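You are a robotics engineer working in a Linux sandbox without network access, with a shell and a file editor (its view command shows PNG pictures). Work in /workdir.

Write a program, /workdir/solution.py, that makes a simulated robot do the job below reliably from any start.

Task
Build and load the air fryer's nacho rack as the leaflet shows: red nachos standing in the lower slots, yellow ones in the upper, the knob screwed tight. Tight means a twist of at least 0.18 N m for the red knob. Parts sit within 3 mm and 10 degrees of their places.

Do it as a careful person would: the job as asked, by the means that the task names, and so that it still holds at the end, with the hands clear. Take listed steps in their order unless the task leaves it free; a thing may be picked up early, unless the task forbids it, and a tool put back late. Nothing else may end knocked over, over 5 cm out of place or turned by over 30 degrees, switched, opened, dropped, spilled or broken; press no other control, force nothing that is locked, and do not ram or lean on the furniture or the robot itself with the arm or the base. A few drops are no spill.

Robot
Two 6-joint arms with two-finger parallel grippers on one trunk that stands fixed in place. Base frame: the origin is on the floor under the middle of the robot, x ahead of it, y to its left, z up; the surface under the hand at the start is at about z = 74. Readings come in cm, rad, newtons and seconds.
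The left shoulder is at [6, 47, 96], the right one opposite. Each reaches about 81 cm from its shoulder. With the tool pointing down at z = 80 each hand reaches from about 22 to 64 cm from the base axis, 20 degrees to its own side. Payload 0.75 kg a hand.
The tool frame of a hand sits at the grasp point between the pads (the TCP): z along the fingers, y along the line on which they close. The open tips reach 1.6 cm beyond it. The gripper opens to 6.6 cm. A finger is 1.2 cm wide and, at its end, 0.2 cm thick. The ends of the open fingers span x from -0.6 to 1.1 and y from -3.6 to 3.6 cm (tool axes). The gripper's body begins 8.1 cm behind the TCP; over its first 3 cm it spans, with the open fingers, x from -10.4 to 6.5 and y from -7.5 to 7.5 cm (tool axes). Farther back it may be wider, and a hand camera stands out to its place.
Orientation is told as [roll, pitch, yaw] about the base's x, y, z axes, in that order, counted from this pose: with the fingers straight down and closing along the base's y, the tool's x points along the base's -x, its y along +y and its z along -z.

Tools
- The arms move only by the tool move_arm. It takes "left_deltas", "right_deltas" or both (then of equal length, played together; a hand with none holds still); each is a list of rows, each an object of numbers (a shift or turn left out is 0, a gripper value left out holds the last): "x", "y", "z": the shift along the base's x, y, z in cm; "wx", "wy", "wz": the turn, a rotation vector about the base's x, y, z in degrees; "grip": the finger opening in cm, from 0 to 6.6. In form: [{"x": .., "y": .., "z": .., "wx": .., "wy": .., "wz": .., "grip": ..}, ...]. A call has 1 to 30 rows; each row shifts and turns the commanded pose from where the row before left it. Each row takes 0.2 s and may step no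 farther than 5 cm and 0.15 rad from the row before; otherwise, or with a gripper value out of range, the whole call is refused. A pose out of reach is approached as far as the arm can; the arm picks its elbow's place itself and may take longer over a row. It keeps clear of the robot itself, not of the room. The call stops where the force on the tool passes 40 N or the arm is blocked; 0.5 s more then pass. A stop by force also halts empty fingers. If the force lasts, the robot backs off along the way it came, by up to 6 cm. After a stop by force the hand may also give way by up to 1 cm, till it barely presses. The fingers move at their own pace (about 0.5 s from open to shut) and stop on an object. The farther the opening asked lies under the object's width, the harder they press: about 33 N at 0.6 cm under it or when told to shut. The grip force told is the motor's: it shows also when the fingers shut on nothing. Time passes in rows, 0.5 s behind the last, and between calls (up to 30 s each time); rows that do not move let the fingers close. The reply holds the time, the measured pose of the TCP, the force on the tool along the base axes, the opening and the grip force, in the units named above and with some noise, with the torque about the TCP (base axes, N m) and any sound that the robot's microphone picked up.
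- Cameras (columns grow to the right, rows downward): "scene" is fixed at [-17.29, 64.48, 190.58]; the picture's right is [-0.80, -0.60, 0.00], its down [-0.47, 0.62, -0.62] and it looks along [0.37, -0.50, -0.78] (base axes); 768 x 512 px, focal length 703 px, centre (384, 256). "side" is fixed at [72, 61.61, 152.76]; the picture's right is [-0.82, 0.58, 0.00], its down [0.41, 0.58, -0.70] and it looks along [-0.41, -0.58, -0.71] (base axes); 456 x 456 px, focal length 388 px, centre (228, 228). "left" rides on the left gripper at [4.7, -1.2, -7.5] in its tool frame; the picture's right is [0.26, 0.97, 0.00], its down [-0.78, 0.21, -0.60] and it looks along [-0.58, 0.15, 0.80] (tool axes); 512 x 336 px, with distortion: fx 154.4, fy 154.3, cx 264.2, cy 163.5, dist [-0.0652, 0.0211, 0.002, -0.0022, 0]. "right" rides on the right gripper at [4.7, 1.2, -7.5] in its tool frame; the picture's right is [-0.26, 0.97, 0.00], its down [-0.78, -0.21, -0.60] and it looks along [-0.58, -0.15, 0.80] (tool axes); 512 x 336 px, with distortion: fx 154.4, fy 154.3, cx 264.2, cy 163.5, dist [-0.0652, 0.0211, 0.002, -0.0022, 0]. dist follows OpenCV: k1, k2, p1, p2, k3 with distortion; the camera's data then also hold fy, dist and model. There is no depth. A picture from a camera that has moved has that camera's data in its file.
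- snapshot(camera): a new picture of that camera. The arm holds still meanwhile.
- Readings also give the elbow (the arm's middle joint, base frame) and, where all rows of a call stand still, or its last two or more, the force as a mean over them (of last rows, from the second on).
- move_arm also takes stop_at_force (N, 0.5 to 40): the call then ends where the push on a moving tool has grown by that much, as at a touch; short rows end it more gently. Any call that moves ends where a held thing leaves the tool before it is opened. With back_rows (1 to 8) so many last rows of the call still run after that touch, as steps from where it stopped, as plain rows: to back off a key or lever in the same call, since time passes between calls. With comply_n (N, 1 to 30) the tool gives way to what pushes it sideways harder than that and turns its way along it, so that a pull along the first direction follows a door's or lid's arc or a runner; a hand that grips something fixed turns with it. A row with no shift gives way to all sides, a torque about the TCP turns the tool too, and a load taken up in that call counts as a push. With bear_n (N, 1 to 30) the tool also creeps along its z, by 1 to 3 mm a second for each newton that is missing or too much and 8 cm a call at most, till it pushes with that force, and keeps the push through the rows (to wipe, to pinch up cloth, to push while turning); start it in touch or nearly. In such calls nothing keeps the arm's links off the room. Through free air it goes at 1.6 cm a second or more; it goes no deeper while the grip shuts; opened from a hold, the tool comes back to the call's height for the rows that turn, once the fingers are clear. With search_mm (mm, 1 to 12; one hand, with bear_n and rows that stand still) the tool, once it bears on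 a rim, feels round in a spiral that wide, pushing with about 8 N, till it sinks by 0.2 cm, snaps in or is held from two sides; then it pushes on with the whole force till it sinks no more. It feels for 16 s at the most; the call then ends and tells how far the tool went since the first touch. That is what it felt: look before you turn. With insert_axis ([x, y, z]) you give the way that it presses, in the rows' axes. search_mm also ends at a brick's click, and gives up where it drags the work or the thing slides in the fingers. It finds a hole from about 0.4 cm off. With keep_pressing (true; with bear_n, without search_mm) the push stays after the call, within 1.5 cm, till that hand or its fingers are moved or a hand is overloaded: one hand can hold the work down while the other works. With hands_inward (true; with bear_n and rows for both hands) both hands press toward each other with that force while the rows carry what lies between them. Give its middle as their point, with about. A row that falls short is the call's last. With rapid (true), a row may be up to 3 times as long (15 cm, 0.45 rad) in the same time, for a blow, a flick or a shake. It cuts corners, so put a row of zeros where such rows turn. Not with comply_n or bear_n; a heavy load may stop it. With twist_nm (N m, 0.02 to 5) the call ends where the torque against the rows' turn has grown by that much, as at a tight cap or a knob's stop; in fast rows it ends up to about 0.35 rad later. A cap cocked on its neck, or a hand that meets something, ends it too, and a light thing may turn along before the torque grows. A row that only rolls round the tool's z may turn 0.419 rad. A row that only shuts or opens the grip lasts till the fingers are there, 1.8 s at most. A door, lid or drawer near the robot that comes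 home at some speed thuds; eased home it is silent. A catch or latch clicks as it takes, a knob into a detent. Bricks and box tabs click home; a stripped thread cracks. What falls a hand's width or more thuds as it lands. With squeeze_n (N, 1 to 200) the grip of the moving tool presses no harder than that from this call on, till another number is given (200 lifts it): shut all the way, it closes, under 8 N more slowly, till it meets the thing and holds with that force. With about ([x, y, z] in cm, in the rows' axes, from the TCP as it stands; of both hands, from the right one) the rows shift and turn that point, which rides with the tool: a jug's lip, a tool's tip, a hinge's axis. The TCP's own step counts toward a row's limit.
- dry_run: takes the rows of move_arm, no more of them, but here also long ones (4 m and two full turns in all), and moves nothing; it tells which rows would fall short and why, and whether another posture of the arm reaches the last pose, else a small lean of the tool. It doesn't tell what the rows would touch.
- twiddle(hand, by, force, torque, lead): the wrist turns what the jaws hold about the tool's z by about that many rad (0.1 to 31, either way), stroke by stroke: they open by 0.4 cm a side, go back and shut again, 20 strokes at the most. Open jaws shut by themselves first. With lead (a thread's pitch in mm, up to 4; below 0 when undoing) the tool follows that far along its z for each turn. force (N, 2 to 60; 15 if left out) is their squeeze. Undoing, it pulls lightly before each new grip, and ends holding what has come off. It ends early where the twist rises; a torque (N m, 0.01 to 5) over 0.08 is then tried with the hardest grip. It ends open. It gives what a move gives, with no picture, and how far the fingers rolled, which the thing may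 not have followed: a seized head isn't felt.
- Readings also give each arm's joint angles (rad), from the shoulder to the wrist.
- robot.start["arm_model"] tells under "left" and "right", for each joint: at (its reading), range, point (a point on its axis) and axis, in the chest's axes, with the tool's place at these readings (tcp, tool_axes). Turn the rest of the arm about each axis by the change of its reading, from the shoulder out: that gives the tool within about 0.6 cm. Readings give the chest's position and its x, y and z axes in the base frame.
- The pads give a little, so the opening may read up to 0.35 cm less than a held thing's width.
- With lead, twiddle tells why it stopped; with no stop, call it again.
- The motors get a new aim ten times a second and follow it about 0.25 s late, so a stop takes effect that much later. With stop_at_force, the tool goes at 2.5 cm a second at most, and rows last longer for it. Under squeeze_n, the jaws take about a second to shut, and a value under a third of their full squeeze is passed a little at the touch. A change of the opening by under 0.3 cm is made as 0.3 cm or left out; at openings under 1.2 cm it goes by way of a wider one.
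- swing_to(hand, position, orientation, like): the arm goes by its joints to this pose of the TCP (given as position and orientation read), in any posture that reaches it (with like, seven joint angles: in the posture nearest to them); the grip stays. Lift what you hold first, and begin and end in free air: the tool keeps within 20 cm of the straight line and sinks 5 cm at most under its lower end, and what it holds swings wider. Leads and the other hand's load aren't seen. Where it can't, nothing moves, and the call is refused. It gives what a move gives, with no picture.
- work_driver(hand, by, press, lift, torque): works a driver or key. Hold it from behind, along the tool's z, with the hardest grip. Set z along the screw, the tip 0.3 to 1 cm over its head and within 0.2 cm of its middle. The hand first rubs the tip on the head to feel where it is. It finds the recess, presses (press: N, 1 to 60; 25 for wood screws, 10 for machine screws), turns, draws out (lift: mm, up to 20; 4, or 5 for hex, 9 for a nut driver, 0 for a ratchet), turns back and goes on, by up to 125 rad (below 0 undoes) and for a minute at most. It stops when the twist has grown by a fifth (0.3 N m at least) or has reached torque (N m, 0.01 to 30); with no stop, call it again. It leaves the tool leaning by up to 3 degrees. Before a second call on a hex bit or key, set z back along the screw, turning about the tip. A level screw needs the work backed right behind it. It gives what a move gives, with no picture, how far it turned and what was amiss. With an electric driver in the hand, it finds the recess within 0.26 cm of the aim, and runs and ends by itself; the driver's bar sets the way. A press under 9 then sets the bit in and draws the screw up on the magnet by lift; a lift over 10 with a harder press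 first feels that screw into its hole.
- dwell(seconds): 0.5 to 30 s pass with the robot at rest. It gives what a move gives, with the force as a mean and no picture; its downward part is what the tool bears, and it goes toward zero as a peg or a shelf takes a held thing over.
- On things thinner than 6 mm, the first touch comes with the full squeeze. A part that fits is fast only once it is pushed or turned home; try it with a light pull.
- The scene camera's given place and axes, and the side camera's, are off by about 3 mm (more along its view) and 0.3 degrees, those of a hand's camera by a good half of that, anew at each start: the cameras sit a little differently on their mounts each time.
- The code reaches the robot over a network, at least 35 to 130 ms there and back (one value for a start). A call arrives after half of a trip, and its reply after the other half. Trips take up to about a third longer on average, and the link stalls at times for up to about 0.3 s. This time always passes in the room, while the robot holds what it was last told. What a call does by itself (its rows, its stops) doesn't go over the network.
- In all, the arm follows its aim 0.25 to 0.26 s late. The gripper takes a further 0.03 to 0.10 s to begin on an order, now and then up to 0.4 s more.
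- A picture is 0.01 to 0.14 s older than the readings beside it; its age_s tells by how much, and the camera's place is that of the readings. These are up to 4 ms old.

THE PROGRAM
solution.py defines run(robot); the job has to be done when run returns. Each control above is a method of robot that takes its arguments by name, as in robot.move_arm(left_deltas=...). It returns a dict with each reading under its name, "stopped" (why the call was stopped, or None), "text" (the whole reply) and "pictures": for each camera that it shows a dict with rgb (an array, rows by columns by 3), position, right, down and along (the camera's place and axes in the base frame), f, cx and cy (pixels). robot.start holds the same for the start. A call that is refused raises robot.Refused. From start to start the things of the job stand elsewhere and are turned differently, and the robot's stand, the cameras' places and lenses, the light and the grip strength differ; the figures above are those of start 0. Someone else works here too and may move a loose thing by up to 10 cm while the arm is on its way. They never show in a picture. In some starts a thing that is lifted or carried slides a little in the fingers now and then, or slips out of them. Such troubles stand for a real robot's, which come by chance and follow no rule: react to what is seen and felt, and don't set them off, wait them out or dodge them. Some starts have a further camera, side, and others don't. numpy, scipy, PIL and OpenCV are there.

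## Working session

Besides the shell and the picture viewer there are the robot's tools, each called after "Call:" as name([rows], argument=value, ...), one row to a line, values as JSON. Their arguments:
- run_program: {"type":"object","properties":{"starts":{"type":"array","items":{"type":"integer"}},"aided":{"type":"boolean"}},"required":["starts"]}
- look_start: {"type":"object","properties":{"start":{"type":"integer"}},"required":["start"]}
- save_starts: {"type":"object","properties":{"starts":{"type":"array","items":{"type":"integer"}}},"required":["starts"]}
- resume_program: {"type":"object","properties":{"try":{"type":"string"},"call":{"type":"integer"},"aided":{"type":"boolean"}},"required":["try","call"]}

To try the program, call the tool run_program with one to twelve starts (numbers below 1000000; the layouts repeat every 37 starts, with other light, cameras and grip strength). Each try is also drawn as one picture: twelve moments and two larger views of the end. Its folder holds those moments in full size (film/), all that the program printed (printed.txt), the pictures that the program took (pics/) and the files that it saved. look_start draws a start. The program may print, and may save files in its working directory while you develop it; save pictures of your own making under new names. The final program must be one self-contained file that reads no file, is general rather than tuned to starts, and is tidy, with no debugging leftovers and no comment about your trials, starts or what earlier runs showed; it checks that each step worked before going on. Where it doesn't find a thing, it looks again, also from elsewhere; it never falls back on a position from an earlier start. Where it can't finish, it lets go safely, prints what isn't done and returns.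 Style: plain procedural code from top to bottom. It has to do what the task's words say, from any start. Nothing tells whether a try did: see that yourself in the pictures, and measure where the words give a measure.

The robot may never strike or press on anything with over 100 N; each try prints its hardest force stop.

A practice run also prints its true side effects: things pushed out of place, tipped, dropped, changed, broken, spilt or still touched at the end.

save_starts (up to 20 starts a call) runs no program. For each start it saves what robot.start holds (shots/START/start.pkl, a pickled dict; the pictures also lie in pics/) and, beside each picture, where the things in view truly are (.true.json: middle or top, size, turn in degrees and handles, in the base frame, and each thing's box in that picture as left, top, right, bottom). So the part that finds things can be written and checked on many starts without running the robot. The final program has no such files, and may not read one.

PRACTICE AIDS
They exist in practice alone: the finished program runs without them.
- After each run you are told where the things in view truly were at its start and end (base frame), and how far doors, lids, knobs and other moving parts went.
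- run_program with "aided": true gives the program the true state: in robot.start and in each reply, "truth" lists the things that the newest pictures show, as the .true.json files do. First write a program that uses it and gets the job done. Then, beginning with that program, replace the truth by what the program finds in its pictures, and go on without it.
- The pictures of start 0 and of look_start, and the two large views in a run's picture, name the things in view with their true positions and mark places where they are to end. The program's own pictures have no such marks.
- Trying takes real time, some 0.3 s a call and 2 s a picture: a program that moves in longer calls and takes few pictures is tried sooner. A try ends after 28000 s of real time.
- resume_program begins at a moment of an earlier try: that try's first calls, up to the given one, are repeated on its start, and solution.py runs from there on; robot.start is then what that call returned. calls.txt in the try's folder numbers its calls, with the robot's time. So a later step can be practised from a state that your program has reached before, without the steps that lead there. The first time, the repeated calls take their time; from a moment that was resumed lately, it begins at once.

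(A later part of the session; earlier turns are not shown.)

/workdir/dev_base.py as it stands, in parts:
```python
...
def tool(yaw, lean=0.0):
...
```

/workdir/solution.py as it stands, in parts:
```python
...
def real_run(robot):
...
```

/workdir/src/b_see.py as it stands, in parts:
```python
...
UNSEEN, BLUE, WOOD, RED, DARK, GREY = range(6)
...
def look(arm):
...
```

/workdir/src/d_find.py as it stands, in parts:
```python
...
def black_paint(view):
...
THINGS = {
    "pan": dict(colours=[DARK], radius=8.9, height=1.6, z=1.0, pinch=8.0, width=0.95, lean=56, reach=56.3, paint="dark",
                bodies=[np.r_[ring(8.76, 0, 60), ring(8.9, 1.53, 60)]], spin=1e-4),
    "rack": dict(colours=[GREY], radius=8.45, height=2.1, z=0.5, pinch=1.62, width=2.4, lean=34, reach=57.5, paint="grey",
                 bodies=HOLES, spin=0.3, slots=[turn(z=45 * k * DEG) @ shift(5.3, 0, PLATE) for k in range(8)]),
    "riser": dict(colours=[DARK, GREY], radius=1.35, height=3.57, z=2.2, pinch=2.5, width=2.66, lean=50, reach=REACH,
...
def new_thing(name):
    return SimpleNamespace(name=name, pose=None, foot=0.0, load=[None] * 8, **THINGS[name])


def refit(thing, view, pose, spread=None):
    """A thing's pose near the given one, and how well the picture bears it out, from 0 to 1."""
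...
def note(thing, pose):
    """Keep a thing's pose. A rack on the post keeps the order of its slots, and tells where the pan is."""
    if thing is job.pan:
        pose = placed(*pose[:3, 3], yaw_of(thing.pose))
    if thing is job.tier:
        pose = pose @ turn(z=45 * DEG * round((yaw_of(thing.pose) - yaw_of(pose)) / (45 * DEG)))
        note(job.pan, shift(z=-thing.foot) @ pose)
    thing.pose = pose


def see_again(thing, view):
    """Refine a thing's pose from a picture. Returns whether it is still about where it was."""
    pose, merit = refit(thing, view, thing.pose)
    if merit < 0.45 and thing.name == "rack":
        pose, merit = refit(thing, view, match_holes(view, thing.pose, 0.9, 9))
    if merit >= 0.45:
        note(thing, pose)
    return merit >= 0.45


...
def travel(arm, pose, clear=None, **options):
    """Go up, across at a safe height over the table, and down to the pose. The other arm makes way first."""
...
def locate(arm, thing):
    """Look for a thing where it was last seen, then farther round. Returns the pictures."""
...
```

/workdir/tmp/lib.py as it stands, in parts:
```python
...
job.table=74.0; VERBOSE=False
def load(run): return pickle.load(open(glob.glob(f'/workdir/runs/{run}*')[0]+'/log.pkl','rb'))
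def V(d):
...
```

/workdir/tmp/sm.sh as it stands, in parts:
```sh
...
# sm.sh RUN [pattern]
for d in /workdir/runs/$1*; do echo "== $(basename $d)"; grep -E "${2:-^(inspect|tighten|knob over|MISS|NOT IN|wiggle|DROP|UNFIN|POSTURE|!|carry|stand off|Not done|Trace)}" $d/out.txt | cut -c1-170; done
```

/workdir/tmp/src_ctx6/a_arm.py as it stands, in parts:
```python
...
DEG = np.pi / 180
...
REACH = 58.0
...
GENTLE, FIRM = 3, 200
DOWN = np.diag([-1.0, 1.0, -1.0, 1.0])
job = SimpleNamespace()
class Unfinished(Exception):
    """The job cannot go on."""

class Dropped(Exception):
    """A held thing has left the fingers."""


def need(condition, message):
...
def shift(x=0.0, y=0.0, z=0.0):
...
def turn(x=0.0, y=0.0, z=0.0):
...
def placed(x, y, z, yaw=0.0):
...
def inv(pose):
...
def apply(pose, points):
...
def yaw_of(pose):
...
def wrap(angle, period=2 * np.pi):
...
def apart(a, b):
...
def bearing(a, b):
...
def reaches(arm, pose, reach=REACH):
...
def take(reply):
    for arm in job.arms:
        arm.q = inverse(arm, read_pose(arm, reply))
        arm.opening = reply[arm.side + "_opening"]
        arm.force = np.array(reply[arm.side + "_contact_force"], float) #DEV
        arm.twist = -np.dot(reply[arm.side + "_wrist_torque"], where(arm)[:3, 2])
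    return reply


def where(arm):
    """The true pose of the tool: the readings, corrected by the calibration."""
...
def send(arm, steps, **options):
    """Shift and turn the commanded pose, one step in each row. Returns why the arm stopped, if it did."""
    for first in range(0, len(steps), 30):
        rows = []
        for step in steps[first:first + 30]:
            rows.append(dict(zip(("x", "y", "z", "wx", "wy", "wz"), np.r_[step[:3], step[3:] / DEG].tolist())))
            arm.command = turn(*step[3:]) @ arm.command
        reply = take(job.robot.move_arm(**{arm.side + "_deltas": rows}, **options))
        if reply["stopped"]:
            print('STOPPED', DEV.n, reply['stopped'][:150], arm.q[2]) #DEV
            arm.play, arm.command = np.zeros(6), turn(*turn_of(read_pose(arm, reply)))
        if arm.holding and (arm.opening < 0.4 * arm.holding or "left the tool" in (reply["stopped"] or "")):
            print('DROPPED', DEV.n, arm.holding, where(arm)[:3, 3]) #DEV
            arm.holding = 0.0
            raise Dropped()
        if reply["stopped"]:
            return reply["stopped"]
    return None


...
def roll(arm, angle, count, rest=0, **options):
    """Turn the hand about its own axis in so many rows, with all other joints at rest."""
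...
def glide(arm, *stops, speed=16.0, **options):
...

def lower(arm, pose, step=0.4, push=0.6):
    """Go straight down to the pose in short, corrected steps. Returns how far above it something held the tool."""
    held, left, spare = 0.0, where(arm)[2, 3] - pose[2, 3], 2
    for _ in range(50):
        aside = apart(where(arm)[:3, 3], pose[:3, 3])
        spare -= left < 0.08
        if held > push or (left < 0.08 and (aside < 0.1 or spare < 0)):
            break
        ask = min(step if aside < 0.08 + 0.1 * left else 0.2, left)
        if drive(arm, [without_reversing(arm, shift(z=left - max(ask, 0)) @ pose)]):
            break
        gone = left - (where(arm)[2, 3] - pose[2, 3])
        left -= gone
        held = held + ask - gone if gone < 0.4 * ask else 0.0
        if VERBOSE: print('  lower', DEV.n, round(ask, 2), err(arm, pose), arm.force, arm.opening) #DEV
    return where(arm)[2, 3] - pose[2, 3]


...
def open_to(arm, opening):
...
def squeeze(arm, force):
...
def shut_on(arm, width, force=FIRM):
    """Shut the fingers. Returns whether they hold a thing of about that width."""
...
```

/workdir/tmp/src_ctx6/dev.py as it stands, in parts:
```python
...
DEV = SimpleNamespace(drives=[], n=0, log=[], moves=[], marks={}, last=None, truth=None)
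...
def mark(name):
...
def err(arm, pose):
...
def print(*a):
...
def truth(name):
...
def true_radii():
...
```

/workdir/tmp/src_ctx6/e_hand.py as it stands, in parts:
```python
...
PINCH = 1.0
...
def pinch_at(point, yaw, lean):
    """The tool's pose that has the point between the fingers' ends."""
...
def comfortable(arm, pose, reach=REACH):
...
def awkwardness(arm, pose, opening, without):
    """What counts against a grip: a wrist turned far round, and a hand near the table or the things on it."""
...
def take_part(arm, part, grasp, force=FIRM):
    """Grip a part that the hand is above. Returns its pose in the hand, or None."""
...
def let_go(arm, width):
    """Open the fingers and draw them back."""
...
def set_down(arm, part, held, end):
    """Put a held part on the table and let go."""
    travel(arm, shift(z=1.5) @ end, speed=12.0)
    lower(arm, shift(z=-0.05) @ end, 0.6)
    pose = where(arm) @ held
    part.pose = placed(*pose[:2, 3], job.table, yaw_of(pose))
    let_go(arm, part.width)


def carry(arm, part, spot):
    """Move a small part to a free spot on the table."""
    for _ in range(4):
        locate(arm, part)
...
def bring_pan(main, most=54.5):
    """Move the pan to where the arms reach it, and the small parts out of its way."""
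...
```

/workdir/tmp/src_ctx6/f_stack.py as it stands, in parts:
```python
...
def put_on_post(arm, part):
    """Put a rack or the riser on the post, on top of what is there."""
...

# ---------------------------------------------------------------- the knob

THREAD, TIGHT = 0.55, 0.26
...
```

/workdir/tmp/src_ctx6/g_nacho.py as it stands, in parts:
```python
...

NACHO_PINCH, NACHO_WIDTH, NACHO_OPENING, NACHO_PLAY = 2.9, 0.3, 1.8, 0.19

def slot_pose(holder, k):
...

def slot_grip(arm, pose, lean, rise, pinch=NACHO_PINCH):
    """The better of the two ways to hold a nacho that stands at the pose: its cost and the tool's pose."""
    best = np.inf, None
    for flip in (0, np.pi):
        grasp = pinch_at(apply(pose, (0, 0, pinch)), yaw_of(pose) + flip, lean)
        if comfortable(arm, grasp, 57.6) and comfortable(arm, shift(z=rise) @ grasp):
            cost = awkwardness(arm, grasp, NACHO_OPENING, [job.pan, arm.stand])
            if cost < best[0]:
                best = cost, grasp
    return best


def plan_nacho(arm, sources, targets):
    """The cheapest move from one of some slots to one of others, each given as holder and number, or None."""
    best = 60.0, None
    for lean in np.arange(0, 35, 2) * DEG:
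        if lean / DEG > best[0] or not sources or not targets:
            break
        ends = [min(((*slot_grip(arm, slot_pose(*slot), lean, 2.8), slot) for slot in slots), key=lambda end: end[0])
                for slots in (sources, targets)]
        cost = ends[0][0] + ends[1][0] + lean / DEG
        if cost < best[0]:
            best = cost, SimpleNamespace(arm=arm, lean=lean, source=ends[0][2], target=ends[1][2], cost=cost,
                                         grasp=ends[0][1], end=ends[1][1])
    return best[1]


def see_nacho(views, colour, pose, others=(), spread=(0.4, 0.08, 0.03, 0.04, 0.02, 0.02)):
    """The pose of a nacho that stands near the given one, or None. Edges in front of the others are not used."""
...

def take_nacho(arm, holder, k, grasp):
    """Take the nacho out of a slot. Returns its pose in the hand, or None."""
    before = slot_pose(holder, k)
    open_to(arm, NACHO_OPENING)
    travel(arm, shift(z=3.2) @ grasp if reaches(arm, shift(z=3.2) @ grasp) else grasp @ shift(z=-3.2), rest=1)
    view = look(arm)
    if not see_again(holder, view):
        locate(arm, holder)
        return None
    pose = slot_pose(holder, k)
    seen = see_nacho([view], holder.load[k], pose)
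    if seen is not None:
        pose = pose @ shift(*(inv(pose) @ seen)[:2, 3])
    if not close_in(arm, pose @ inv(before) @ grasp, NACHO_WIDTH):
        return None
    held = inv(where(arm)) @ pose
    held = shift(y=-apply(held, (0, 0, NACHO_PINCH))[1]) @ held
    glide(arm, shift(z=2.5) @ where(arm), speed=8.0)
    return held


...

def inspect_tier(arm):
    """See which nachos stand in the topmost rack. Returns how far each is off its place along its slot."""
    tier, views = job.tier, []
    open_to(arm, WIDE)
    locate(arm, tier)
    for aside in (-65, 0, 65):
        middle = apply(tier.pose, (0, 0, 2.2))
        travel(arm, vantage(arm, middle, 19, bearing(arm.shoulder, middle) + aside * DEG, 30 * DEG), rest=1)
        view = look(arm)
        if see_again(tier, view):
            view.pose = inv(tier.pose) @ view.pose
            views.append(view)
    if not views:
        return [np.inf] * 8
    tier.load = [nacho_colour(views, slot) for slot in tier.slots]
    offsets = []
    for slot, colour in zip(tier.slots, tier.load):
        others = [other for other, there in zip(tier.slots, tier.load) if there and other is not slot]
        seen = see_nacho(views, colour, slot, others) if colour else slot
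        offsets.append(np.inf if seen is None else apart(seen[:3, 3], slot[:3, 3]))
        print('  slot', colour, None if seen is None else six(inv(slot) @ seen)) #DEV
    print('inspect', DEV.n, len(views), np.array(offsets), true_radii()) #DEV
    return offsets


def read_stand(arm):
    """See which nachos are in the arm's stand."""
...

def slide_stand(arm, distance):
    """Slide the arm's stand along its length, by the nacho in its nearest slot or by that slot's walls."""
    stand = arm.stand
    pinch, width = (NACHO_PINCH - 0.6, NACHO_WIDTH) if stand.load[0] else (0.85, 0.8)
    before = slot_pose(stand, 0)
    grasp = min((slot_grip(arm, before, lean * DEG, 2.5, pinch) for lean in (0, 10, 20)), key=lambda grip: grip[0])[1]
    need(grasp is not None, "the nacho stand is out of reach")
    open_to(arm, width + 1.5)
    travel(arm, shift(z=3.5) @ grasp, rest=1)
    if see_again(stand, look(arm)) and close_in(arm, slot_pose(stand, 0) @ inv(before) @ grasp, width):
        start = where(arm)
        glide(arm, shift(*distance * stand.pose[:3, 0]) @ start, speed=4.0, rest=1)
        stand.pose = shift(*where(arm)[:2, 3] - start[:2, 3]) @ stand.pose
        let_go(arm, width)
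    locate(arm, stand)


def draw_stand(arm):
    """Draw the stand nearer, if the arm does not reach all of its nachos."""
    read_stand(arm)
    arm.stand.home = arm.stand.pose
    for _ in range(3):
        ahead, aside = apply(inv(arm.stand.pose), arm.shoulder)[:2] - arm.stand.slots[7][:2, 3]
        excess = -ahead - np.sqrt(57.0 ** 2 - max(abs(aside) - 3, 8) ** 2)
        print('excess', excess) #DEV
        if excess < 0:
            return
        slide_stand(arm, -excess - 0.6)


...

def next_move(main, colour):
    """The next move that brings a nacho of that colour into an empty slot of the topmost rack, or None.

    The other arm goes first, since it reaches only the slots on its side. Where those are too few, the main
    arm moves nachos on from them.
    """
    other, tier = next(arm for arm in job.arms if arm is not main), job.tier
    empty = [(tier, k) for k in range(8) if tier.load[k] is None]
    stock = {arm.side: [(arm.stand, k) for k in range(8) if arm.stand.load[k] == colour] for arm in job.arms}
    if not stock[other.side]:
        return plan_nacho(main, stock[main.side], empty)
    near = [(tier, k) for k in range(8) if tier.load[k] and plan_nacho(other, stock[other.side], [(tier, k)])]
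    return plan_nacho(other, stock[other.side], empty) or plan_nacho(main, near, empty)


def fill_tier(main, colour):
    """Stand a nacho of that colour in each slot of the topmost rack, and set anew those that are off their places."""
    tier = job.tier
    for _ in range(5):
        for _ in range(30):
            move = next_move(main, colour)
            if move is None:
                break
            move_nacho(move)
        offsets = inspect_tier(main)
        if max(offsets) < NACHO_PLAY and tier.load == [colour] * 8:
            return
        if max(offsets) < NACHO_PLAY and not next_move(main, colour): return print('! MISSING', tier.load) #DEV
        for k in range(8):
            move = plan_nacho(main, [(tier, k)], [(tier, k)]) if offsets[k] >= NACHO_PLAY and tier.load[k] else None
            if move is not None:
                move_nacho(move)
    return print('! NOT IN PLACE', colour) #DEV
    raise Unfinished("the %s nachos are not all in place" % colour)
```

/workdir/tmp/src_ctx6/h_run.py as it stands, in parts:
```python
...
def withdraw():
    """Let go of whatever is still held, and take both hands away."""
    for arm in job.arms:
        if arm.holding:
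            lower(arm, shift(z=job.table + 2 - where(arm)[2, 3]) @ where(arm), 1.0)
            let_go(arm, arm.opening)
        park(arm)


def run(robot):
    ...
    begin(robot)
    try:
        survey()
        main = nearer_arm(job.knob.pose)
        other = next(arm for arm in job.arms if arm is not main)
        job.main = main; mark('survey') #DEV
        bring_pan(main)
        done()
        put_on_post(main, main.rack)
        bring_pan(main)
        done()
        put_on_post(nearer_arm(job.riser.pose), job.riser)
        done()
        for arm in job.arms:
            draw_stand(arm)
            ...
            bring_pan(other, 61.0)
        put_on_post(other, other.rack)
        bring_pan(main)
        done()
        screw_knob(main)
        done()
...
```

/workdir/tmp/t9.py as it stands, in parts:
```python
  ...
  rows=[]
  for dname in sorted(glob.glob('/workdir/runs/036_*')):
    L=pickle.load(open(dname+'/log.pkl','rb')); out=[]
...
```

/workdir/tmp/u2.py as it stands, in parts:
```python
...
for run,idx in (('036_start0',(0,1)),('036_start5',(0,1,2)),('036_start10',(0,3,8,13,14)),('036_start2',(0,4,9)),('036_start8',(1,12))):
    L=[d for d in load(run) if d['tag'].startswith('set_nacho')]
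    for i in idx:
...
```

View /workdir/tmp/a.png

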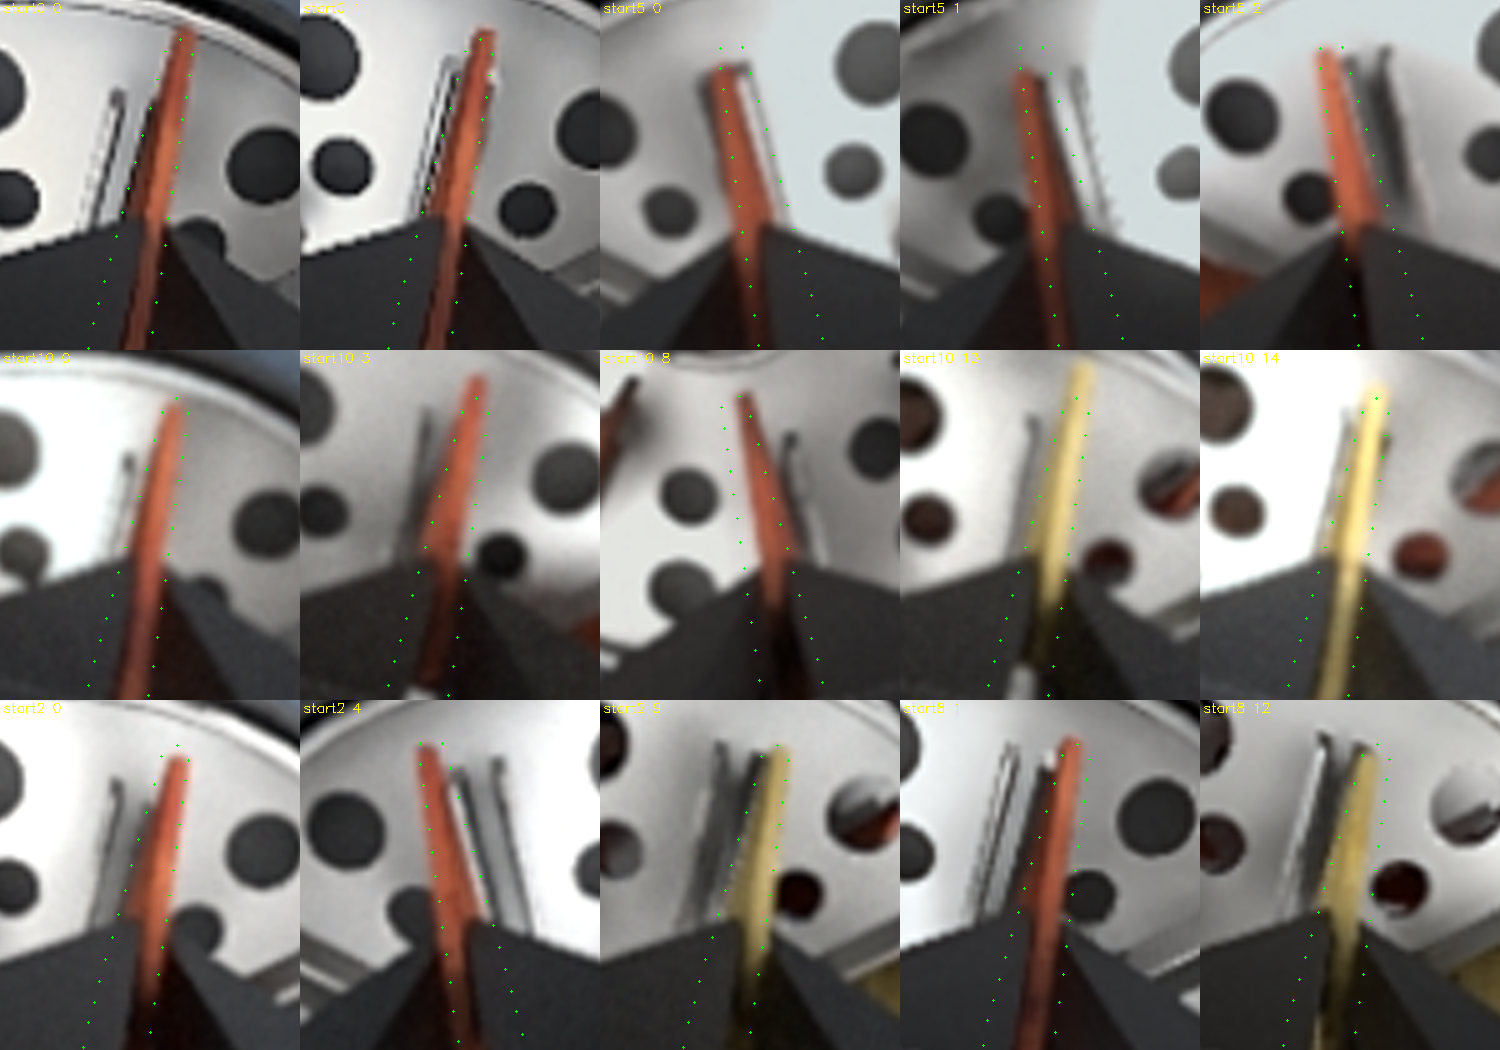

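```bash
cd /workdir/tmp; cat > u3.py <<'EOF'
from lib import *
from multiprocessing import Pool
def f(dname):
    L=pickle.load(open(dname+'/log.pkl','rb')); out={'l':[],'r':[]}
    for d in L:
        if not d['tag'].startswith('set_nacho'): continue
        v=V(d); T=d['truth']; T=T['things'] if isinstance(T,dict) else T
        p,m=refit(job.tier,v,job.tier.pose)
        R=[t for t in T if 'rack' in t['name'] and apart(t['centre'],p[:3,3])<2 and abs(t['centre'][2]-1.05-p[2,3])<1]
        if m<.45: continue
        H=placed(*apply(v.tool,(0,0,PINCH))-(0,0,2.9),yaw_of(v.tool)); lean=np.arccos(-v.tool[2,2])
        Hh=inv(v.tool)@H; Hh=v.tool@shift(z=PINCH)@DOWN@turn(y=lean if lean>.07 else 0)@shift(z=-2.9)
        colour='red' if job.tier.foot<5 else 'yellow'
        s=see_nacho([v],colour,Hh,(),(0.3,0.15,0.1,0.002,0.02,0.002))
        y=np.nan if s is None else (inv(Hh)@s)[1,3]
        ty=np.nan
        if R:
            off=np.subtract(R[0]['centre'],p[:3,3]+(0,0,1.03)); pin=apply(Hh,(0,0,2.25))+off
            N=[t for t in T if 'nacho' in t['name'] and np.linalg.norm(np.subtract(t['centre'],pin))<2 and t['centre'][2]>R[0]['centre'][2]+2.2]
            if N: ty=np.subtract(N[0]['centre'],pin)@Hh[:3,1]
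        out[d['cam'][0]].append((y,ty,lean/DEG))
    return dname,out
with Pool(8) as P:
    A=[]
    for dname,out in P.map(f,sorted(glob.glob('/workdir/runs/036_*'))):
        for k,v in out.items():
            if v:
                v=np.array(v); A.append(v); print(dname[-8:],k,len(v),'fit %.2f +- %.2f  true %.2f +- %.2f'%(np.nanmean(v[:,0]),np.nanstd(v[:,0]),np.nanmean(v[:,1]),np.nanstd(v[:,1])),'lean',v[:,2].mean().round())
A=np.concatenate(A); A=A[np.isfinite(A).all(1)]; print(np.corrcoef(A[:,0],A[:,1])[0,1],A[:,1].std(),(A[:,1]-A[:,0]).std())
EOF
python3 u3.py
```

```text
6_start0 l 3 fit 0.00 +- 0.02  true 0.10 +- 0.05 lean 1.0
_start10 l 9 fit -0.05 +- 0.03  true -0.04 +- 0.04 lean 1.0
_start10 r 21 fit 0.11 +- 0.02  true 0.13 +- 0.05 lean 3.0
_start11 l 8 fit 0.05 +- 0.03  true 0.06 +- 0.04 lean 1.0
_start11 r 10 fit 0.08 +- 0.02  true 0.12 +- 0.05 lean 1.0
_start12 l 8 fit -0.03 +- 0.02  true -0.02 +- 0.06 lean 8.0
_start12 r 15 fit -0.08 +- 0.03  true -0.07 +- 0.04 lean 2.0
_start16 l 6 fit 0.04 +- 0.02  true 0.05 +- 0.05 lean 5.0
_start16 r 6 fit 0.05 +- 0.02  true 0.15 +- 0.00 lean 15.0
6_start2 l 8 fit 0.05 +- 0.02  true 0.08 +- 0.05 lean 4.0
6_start2 r 10 fit -0.06 +- 0.02  true -0.06 +- 0.07 lean 1.0
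6_start4 l 8 fit 0.05 +- 0.01  true 0.07 +- 0.06 lean 1.0
6_start4 r 11 fit 0.04 +- 0.02  true 0.07 +- 0.04 lean 4.0
6_start5 r 3 fit -0.10 +- 0.05  true -0.19 +- 0.02 lean 1.0
6_start7 l 8 fit -0.04 +- 0.01  true -0.11 +- 0.03 lean 2.0
6_start7 r 8 fit -0.07 +- 0.03  true -0.06 +- 0.03 lean 1.0
6_start8 l 9 fit -0.08 +- 0.02  true -0.20 +- 0.06 lean 3.0
6_start8 r 11 fit 0.02 +- 0.03  true 0.06 +- 0.07 lean 1.0
6_start9 l 13 fit -0.06 +- 0.01  true -0.06 +- 0.04 lean 2.0
6_start9 r 8 fit -0.05 +- 0.02  true -0.01 +- 0.06 lean 3.0
0.7616383720988665 0.10824740552934542 0.07210134088945855
```

```bash
cd /workdir/tmp; cat > u4.py <<'EOF'
from lib import *
from multiprocessing import Pool
R=[]
for s in range(37):
    T={}
    for f in glob.glob(f'/workdir/shots/{s}/pics/*.true.json'):
        for t in json.load(open(f))['things']:
            if 'nacho' in t['name']: T[tuple(t['centre'])]=t
    for side in (1,-1):
        P=np.array([c[:2] for c in T if c[1]*side>10])
        if len(P)>=5:
            u,sv,vt=np.linalg.svd(P-P.mean(0)); R+=list((P-P.mean(0))@vt[1])
print('start: sd across',np.std(R),np.abs(R).max(), set(t['tilt'] for t in T.values()))
import re
E=[]
for dname in sorted(glob.glob('/workdir/runs/036_*')):
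    lines=open(dname+'/out.txt').read().split('\n'); cur=[]; fits=[]
    for i,l in enumerate(lines):
        if l.startswith('  slot'):
            m=re.search(r'\[(.*)\]',l); cur.append(float(m.group(1).split()[0]) if m and 'None [' not in l else np.nan)
        if l.startswith('inspect'):
            t=eval(l[l.rindex('['):]); 
            for a,b in zip(cur,t):
                if b is not None and np.isfinite(a): E.append((a,b))
            cur=[]
        if l.startswith('nacho') and 'stand' in l:
            for m in lines[i+1:i+4]:
                if m.startswith('  nacho'): fits.append(float(re.search(r'\[(.*)\]',m).group(1).split()[0])*1); break
    print(dname[-8:],np.array(fits))
E=np.array(E); print(len(E),(E[:,0]-E[:,1]).mean(),(E[:,0]-E[:,1]).std())
EOF
python3 u4.py
```

```text
start: sd across 0.026050376759294804 0.058042344498703304 {0}
6_start0 [0.07]
_start10 [-0.1  -0.06 -0.11 -0.11  0.01 -0.01 -0.02 -0.03 -0.12  0.02 -0.29  0.08 -0.04 -0.01  0.01 -0.1 ]
_start11 [ 0.01  0.    0.02 -0.02 -0.03 -0.03 -0.04 -0.04  0.03  0.    0.03 -0.06 -0.04 -0.02 -0.03 -0.01]
_start12 [-0.    0.01  0.04  0.06  0.04  0.04  0.04  0.03  0.03  0.1   0.02  0.12  0.    0.04  0.03  0.04]
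_start16 [-0.09  0.12 -0.13 -0.28 -0.09  0.09  0.05  0.02 -0.06 -0.05]
6_start2 [-0.06  0.05  0.    0.    0.07 -0.    0.03  0.    0.02  0.03  0.02  0.06  0.04  0.06  0.01 -0.04]
6_start3 []
6_start4 [ 0.03  0.02 -0.02 -0.   -0.01 -0.05  0.   -0.04 -0.01  0.01 -0.02 -0.01 -0.1  -0.01 -0.21 -0.06]
6_start5 [-0.03 -0.01 -0.02]
6_start7 [ 0.1   0.05  0.05  0.03 -0.01 -0.01 -0.02  0.02  0.01  0.   -0.01  0.06  0.    0.   -0.04  0.  ]
6_start8 [ 0.01  0.03 -0.02 -0.   -0.03  0.01 -0.    0.02  0.04 -0.02  0.21  0.09 -0.04  0.08 -0.    0.01]
6_start9 [-0.05 -0.03  0.   -0.16  0.16  0.06  0.    0.01  0.04  0.01  0.02  0.03  0.02  0.    0.36  0.01]
198 -0.016161616161616158 0.050726182562736
```

```bash
cd /workdir/tmp; grep -vE "^  (lower|chroma|slot)" ../runs/036_start16/out.txt | awk '/MARK 7/,0' | head -60 | cut -c1-140; grep -E "^(pan route|stand|excess|nacho)" ../runs/036_start16/out.txt | head -40 | cut -c1-170
```

```text
MARK 7 1449 t 2870.0
stand off by 12.825195320901287
  refit stand [ 51.77  48.17  73.83  -0.1    0.02 -11.77] 0.96 90
  took 0.15 [-0.1  0.6 -0.8  0.   0.1 -0.1]
  refit stand [ 64.02  45.58  73.88  -0.08   0.04 -12.52] 0.98 107
stand off by 0.324112576802861
stand off by 7.683892124449457
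  refit stand [ 50.21 -30.54  73.79  -0.18   0.04   7.6 ] 0.74 127
  took 0.87 [-0.6  0.1  0.  -0.1 -0.1  0.1]
  refit stand [ 57.77 -29.49  73.83  -0.18   0.05   7.75] 0.87 90
stand off by 0.023343555106556835
done: stands back in place
MARK 8 1474 t 2919.0
pan route [[62.2, 7.5], [44.9, 7.7]] [55.29 67.1 ] left
pan route [[53.9, 8.1], [44.9, 7.7]] [55.29 67.1 ] left
pan route [[45.3, 7.8]] [55.52 67.46] left
pan route [[45.1, 7.7]] [55.46 67.26] left
stand left [ 64.32  45.44  73.88  -0.03   0.01 -12.1 ] ['red', 'yellow', 'red', 'red', 'yellow', 'yellow', 'red', 'yellow']
excess 11.784881456293867
excess -0.251770703261343
stand right [ 57.83 -29.74  73.88  -0.01  -0.05   7.11] ['yellow', 'red', 'yellow', 'yellow', 'red', 'red', 'yellow', 'red']
excess 7.969344821205091
excess -0.4561479984699375
nacho 272 right red stand 1 -> 6 lean 14 cost 16.8
nacho 297 right red stand 4 -> 7 lean 24 cost 28.2
nacho 320 right red stand 5 -> 5 lean 34 cost 38.6
nacho 325 right red stand 5 -> 5 lean 34 cost 38.6
nacho 329 right red stand 5 -> 5 lean 34 cost 38.6
nacho 333 right red stand 5 -> 5 lean 34 cost 38.6
nacho 337 right red stand 5 -> 5 lean 34 cost 38.6
nacho 341 right red stand 5 -> 5 lean 34 cost 38.6
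nacho 345 right red stand 5 -> 5 lean 34 cost 38.6
nacho 349 right red stand 5 -> 5 lean 34 cost 38.6
nacho 353 right red stand 5 -> 5 lean 34 cost 38.6
nacho 357 right red stand 5 -> 5 lean 34 cost 38.6
nacho 361 right red stand 5 -> 5 lean 34 cost 38.6
nacho 365 right red stand 5 -> 5 lean 34 cost 38.6
nacho 369 right red stand 5 -> 5 lean 34 cost 38.6
nacho 373 right red stand 5 -> 5 lean 34 cost 38.6
nacho 377 right red stand 5 -> 5 lean 34 cost 38.6
nacho 381 right red stand 5 -> 5 lean 34 cost 38.6
nacho 385 right red stand 5 -> 5 lean 34 cost 38.6
nacho 389 right red stand 5 -> 5 lean 34 cost 38.6
nacho 393 right red stand 5 -> 5 lean 34 cost 38.6
nacho 397 right red stand 5 -> 5 lean 34 cost 38.6
nacho 401 right red stand 5 -> 5 lean 34 cost 38.6
nacho 405 right red stand 5 -> 5 lean 34 cost 38.6
nacho 409 right red stand 5 -> 5 lean 34 cost 38.6
nacho 413 right red stand 5 -> 5 lean 34 cost 38.6
nacho 417 right red stand 5 -> 5 lean 34 cost 38.6
nacho 421 right red stand 5 -> 5 lean 34 cost 38.6
nacho 425 right red stand 5 -> 5 lean 34 cost 38.6
nacho 429 right red stand 5 -> 5 lean 34 cost 38.6
```

```bash
cd /workdir
python3 - <<'EOF'
def sub(p,a,b,n=1):
    s=open(p).read(); assert s.count(a)>=1,(p,a); open(p,'w').write(s.replace(a,b) if n==0 else s.replace(a,b,n))
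A='src/a_arm.py'
sub(A,'''class Dropped(Exception):''','''class Dropped(Unfinished):''')
sub(A,'''            raise Dropped()''','''            raise Dropped("a part slipped out of the fingers")''')
sub(A,'''        arm.force = np.array(reply[arm.side + "_contact_force"], float) #DEV
''','''        arm.force = np.array(reply[arm.side + "_contact_force"], float)
''')
sub(A,'''def lower(arm, pose, step=0.4, push=0.6):
    """Go straight down to the pose in short, corrected steps. Returns how far above it something held the tool."""
''','''def lower(arm, pose, step=0.4, force=np.inf):
    """Go straight down to the pose in short, corrected steps. Returns how far above it something held the tool.

    The tool counts as held once its steps fall short by 0.6 cm in all, or at once if it also feels that force.
    """
''')
sub(A,'''        if held > push or (left''','''        if held > 0.6 or (held > 0 and arm.force[2] > force) or (left''')
D='src/d_find.py'
sub(D,'load=[None] * 8, **THINGS','load=[None] * 8, along=[None] * 8, trouble=[0] * 8,\n                           **THINGS')
sub(D,'''        note(job.pan, shift(z=-thing.foot) @ pose)
''','''        turned = yaw_of(pose) - yaw_of(thing.pose) if apart(pose[:3, 3], thing.pose[:3, 3]) > 1.5 else 0.0
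        job.pan.pose = placed(*pose[:3, 3] - (0, 0, thing.foot), yaw_of(job.pan.pose) + turned)
''')
sub(D,'''def see_again(thing, view):''','''def askew():
    """How far the topmost rack is turned against the pan, within the play that it has on the square post."""
    return wrap(yaw_of(job.tier.pose) - yaw_of(job.pan.pose), 45 * DEG) if job.tier and not job.knob.foot else 0.0


def see_again(thing, view):''')
E='src/e_hand.py'
sub(E,'''        pose = where(arm) @ held
        pose = placed(*pose[:2, 3], job.table, yaw_of(pose))
        if job.tier:
            job.tier.pose = pose @ inv(job.pan.pose) @ job.tier.pose
        job.pan.pose = pose
        let_go(arm, job.pan.width)
        locate(arm, job.pan)
''','''        pose, before = where(arm) @ held, askew()
        pose = placed(*pose[:2, 3], job.table, yaw_of(pose))
        if job.tier:
            job.tier.pose = pose @ inv(job.pan.pose) @ job.tier.pose
        job.pan.pose = pose
        let_go(arm, job.pan.width)
        locate(arm, job.pan)
        job.pan.pose = job.pan.pose @ turn(z=askew() - before)
''')
F='src/f_stack.py'
sub(F,'''# ---------------------------------------------------------------- the knob
''','''def turn_tier(arm, angle):
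    """Turn the topmost rack, whose hub the fingers hold. Returns how far askew it is seen to be then."""
    roll(arm, -angle, 2, rest=2)
    see_again(job.tier, look(arm))
    print('  tier', round(angle / DEG, 1), round(askew() / DEG, 2), round(arm.twist, 2), [t['yaw'] for t in truth('pan') + truth('rack')]) #DEV
    return askew()


def centre_tier(arm):
    """Turn the topmost rack to the middle of its play on the post. The light grip slips at either end of it."""
    tier = job.tier
    for _ in range(3):
        grasp = pinch_at(apply(tier.pose, (0, 0, tier.pinch)), bearing(arm.shoulder, tier.pose[:3, 3]), 0)
        open_to(arm, tier.width + 2)
        travel(arm, grasp @ shift(z=-3.2), rest=1)
        if not see_again(tier, look(arm)) or take_part(arm, tier, grasp, GENTLE) is None:
            locate(arm, tier)
            bring_pan(arm)
            continue
        ends = [[turn_tier(arm, way * 7 * DEG) for _ in range(3)][-1] for way in (1, -1)]
        job.pan.pose = job.pan.pose @ turn(z=np.mean(ends))
        for _ in range(4):
            if abs(askew()) > 0.4 * DEG:
                turn_tier(arm, -askew())
        let_go(arm, tier.width)
        squeeze(arm, FIRM) if False else None #DEV
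        locate(arm, tier)
        print('centred', np.array(ends) / DEG, round(askew() / DEG, 2), [t['yaw'] for t in truth('pan') + truth('rack')]) #DEV
        if abs(askew()) < 1.2 * DEG:
            return


# ---------------------------------------------------------------- the knob
''')
sub(F,"        squeeze(arm, FIRM) if False else None #DEV\n","")
G='src/g_nacho.py'
s=open(G).read()
a=s.index('def take_nacho('); b=s.index('def inspect_tier(')
s=s[:a]+'''def look_at_slot(arm, holder, k, grip):
    """Hover over a slot and look at it. grip is the tool's pose down there, in the slot's frame."""
    for just_found in (False, True):
        hover = shift(z=HOVER) @ slot_pose(holder, k) @ grip
        if not reaches(arm, hover, REACH + 0.8):
            return None
        travel(arm, hover, rest=1)
        view = look(arm)
        if see_again(holder, view) or just_found:
            return view
        locate(arm, holder)


def straddle(arm, grasp, width):
    """Go down on both sides of a nacho, which breaks under a finger's end, and grip. Returns whether it is held."""
    if all(lower(arm, shift(z=height) @ grasp, 0.5, BRITTLE) < 0.3 for height in (HOVER - 0.7, 0)) and shut_on(arm, width):
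        if VERBOSE: print('  took', arm.opening, err(arm, grasp)) #DEV
        return True
    print('MISSED', DEV.n, width, arm.opening, err(arm, grasp)) #DEV
    let_go(arm, NACHO_OPENING - 1.2)
    return False


def take_nacho(arm, holder, k, grip):
    """Take the nacho out of a slot. Returns its pose in the hand, or None."""
    open_to(arm, NACHO_OPENING)
    view = look_at_slot(arm, holder, k, grip)
    if view is None:
        return None
    pose = slot_pose(holder, k)
    seen = see_nacho([view], holder.load[k], pose)
    along, across = (0.0, 0.0) if seen is None else (inv(pose) @ seen)[:2, 3]
    pose = pose @ shift(along if holder.along[k] is None else holder.along[k], across)
    holder.along[k] = None
    if not straddle(arm, pose @ grip, NACHO_WIDTH):
        return None
    held = inv(where(arm)) @ pose
    glide(arm, shift(z=2.5) @ where(arm), speed=8.0)
    return shift(y=-apply(held, (0, 0, NACHO_PINCH))[1]) @ held


def seat_nacho(arm, seated, holder):
    """Lower the held nacho into a slot, and turn a loose rack square by it. Returns how far it has stayed above."""
    post = job.pan.pose[:3, 3]
    square = shift(*post) @ turn(z=-askew()) @ shift(*-post) @ seated if holder is job.tier else seated
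    for height, goal in ((1.5, seated), (0.9, seated), (0.0, square)):
        if lower(arm, shift(z=height) @ goal, 0.5, BRITTLE) > 0.15:
            break
    if VERBOSE: print('  set', err(arm, goal), round(askew() / DEG, 1)) #DEV
    return where(arm)[2, 3] - seated[2, 3] if apart(where(arm)[:3, 3], goal[:3, 3]) < 0.5 else np.inf


def set_nacho(arm, holder, k, grip, held, colour):
    """Stand the held nacho in a slot and let go. Returns whether it went in.

    A nacho that stops too high has either landed on the slot's wall or slid down in the fingers. Only in the
    second case does it stop at the same height again.
    """
    flip, last = turn(z=np.pi * round(yaw_of(grip @ held) / np.pi)), -np.inf
    for _ in range(5):
        view = look_at_slot(arm, holder, k, flip @ inv(held))
        if view is None:
            return False
        seen = see_nacho([view], colour, view.tool @ held, (), (0.3, 0.15, 0.1, 0.002, 0.02, 0.002))
        if seen is not None:
            held = held @ shift(y=(inv(view.tool @ held) @ seen)[1, 3])
        seated = slot_pose(holder, k) @ flip @ inv(held)
        left = seat_nacho(arm, seated, holder)
        if left < 0.9 or abs(left - last) < 0.25:
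            if left > 0.45: print('SLID', DEV.n, round(left, 2)) #DEV
            let_go(arm, NACHO_OPENING - 1.2)
            return True
        print('NOT IN', DEV.n, round(left, 2)) #DEV
        last = left
        glide(arm, shift(z=2.5) @ where(arm), speed=6.0)
    return False


def move_nacho(move):
    """Carry a nacho from slot to slot; if it does not go in, put it back. Returns whether it has arrived."""
    arm, (source, i), (target, j) = move.arm, move.source, move.target
    colour = source.load[i]
    print('nacho', DEV.n, arm.side, colour, source.name, i, '->', j, 'lean', round(move.lean / DEG), 'cost', round(move.cost, 1)) #DEV
    try:
        held = take_nacho(arm, source, i, move.grips[0])
        if held is None:
            source.trouble[i] += 6
            return False
        source.load[i] = None
        if set_nacho(arm, target, j, move.grips[1], held, colour):
            target.load[j] = colour
            return True
        target.trouble[j] += 6
        need(set_nacho(arm, source, i, move.grips[0], held, colour), "a nacho went into no slot")
        source.load[i] = colour
    except Dropped:
        source.load[i] = None
        look(arm); mark('drop%d' % DEV.n) #DEV
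    return False


'''+s[b:]
s=s.replace('NACHO_PINCH, NACHO_WIDTH, NACHO_OPENING, NACHO_PLAY = 2.9, 0.3, 1.8, 0.19','NACHO_PINCH, NACHO_WIDTH, NACHO_OPENING, NACHO_PLAY = 2.7, 0.3, 2.4, 0.19\nHOVER, BRITTLE = 3.5, 9.0')
s=s.replace('''def slot_grip(arm, pose, lean, rise, pinch=NACHO_PINCH):
    """The better of the two ways to hold a nacho that stands at the pose: its cost and the tool's pose."""
    best = np.inf, None
    for flip in (0, np.pi):
        grasp = pinch_at(apply(pose, (0, 0, pinch)), yaw_of(pose) + flip, lean)
        if comfortable(arm, grasp, 57.6) and comfortable(arm, shift(z=rise) @ grasp):
            cost = awkwardness(arm, grasp, NACHO_OPENING, [job.pan, arm.stand])
            if cost < best[0]:
                best = cost, grasp
    return best
''','''def slot_grip(arm, holder, k, lean, pinch=NACHO_PINCH):
    """The better of the two ways to hold a nacho in a slot: its cost and the tool's pose in the slot's frame."""
    best = np.inf, None
    for flip in (0, np.pi):
        grip = pinch_at((0, 0, pinch), flip, lean)
        grasp = slot_pose(holder, k) @ grip
        if comfortable(arm, grasp, 57.6) and comfortable(arm, shift(z=HOVER) @ grasp):
            cost = awkwardness(arm, grasp, NACHO_OPENING, [job.pan, arm.stand]) + holder.trouble[k]
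            if cost < best[0]:
                best = cost, grip
    return best
''')
s=s.replace("slot_grip(arm, slot_pose(*slot), lean, 2.8), slot)","slot_grip(arm, *slot, lean), slot)")
s=s.replace("grasp=ends[0][1], end=ends[1][1])","grips=(ends[0][1], ends[1][1]))")
s=s.replace('''    for slot, colour in zip(tier.slots, tier.load):
        others = [other for other, there in zip(tier.slots, tier.load) if there and other is not slot]
        seen = see_nacho(views, colour, slot, others) if colour else slot
        offsets.append(np.inf if seen is None else apart(seen[:3, 3], slot[:3, 3]))
''','''    for k, (slot, colour) in enumerate(zip(tier.slots, tier.load)):
        others = [other for other, there in zip(tier.slots, tier.load) if there and other is not slot]
        seen = see_nacho(views, colour, slot, others) if colour else slot
        offsets.append(np.inf if seen is None else apart(seen[:3, 3], slot[:3, 3]))
        tier.along[k] = (inv(slot) @ seen)[0, 3] if colour and seen is not None else None
''')
s=s.replace("np.array(offsets), true_radii())","np.array(offsets), true_radii(), 'askew', round(askew() / DEG, 1), [t['yaw'] for t in truth('pan') + truth('rack')])")
a=s.index('def slide_stand('); b=s.index('def draw_stand(')
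s=s[:a]+'''def slide_stand(arm, distance):
    """Slide the arm's stand along its length, by the nacho in its nearest slot or by that slot's walls."""
    stand = arm.stand
    pinch, width = (NACHO_PINCH - 0.4, NACHO_WIDTH) if stand.load[0] else (0.85, 0.8)
    grip = min((slot_grip(arm, stand, 0, lean * DEG, pinch) for lean in (0, 10, 20)), key=lambda grip: grip[0])[1]
    need(grip is not None, "the nacho stand is out of reach")
    open_to(arm, NACHO_OPENING)
    if look_at_slot(arm, stand, 0, grip) and straddle(arm, slot_pose(stand, 0) @ grip, width):
        start = where(arm)
        try:
            glide(arm, shift(*distance * stand.pose[:3, 0]) @ start, speed=4.0, rest=1)
        except Dropped:
            pass
        stand.pose = shift(*where(arm)[:2, 3] - start[:2, 3]) @ stand.pose
        let_go(arm, width)
    locate(arm, stand)


'''+s[b:]
a=s.index('def next_move(')
s=s[:a]+'''def next_move(main, colour):
    """The next move that brings a nacho of that colour into an empty slot of the topmost rack, or None.

    The other arm goes first, since it reaches only the slots on its side. Where those that it reaches well are
    too few, the main arm moves nachos on from them.
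    """
    other, tier = next(arm for arm in job.arms if arm is not main), job.tier
    empty, full = ([(tier, k) for k in range(8) if bool(tier.load[k]) == filled] for filled in (False, True))
    stock = {arm.side: [(arm.stand, k) for k in range(8) if arm.stand.load[k] == colour] for arm in job.arms}
    direct, blocked = (plan_nacho(other, stock[other.side], slots) for slots in (empty, full))
    if blocked and (direct is None or direct.cost > blocked.cost + 12):
        direct = plan_nacho(main, [blocked.target], empty) or direct
    return direct or plan_nacho(main, stock[main.side], empty)


def fill_tier(main, colour):
    """Stand a nacho of that colour in each slot of the topmost rack, and set anew those that are off their places."""
    tier = job.tier
    for rounds_left in range(8, -1, -1):
        for _ in range(24):
            move = next_move(main, colour)
            if move is None:
                break
            if not move_nacho(move):
                read_stand(move.arm)
                inspect_tier(main)
                bring_pan(main)
        offsets = inspect_tier(main)
        wrong = [k for k in range(8) if tier.load[k] and offsets[k] > (NACHO_PLAY if rounds_left > 2 else 0.26)]
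        if not wrong and rounds_left > 2 and abs(askew()) > 1.3 * DEG:
            wrong = [int(np.argmax(offsets))]
        if tier.load != [colour] * 8:
            for arm in job.arms:
                read_stand(arm)
            need(next_move(main, colour), "a %s nacho is missing" % colour)
        elif not wrong:
            return
        for k in wrong * (rounds_left > 0):
            move = plan_nacho(main, [(tier, k)], [(tier, k)])
            if move is not None:
                move_nacho(move)
    raise Unfinished("the %s nachos are not all in place" % colour)


'''
open(G,'w').write(s)
H='src/h_run.py'
sub(H,'''            lower(arm, shift(z=job.table + 2 - where(arm)[2, 3]) @ where(arm), 1.0)
''','''            arm.holding = 0.0
            lower(arm, shift(z=job.table + 1.7 - where(arm)[2, 3]) @ where(arm), 0.6, BRITTLE)
''')
sub(H,'''        put_on_post(main, main.rack)
        bring_pan(main)
''','''        put_on_post(main, main.rack)
        bring_pan(main)
        centre_tier(main)
''')
sub(H,'''        put_on_post(other, other.rack)
        bring_pan(main)
''','''        put_on_post(other, other.rack)
        bring_pan(main)
        centre_tier(main)
''')
EOF
cat > tmp/e40.py <<'EOF'
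def experiment(robot):
    global VERBOSE, draw_stand
    VERBOSE = True
    def draw_stand(arm): raise Unfinished('enough')
    try: real_run(robot)
    except Exception:
        import traceback; print('! CRASH', DEV.n); print(traceback.format_exc())
EOF
./mk.sh tmp/e40.py; cat tmp/chk.py
```

```text
import sys,symtable,builtins,ast
src=open(sys.argv[1]).read(); top=symtable.symtable(src,'s','exec')
G={s.get_name() for s in top.get_symbols() if s.is_assigned() or s.is_imported() or s.is_namespace()}|set(dir(builtins))
used=set()
def walk(t):
    for s in t.get_symbols():
        if s.is_referenced() and s.is_global():
            used.add(s.get_name())
            if s.get_name() not in G: print('UNDEFINED',s.get_name(),'in',t.get_name())
    for c in t.get_children(): walk(c)
walk(top)
if len(sys.argv)>2: print('unused:',[s.get_name() for s in top.get_symbols() if s.get_name() not in used and not s.is_referenced()])
```

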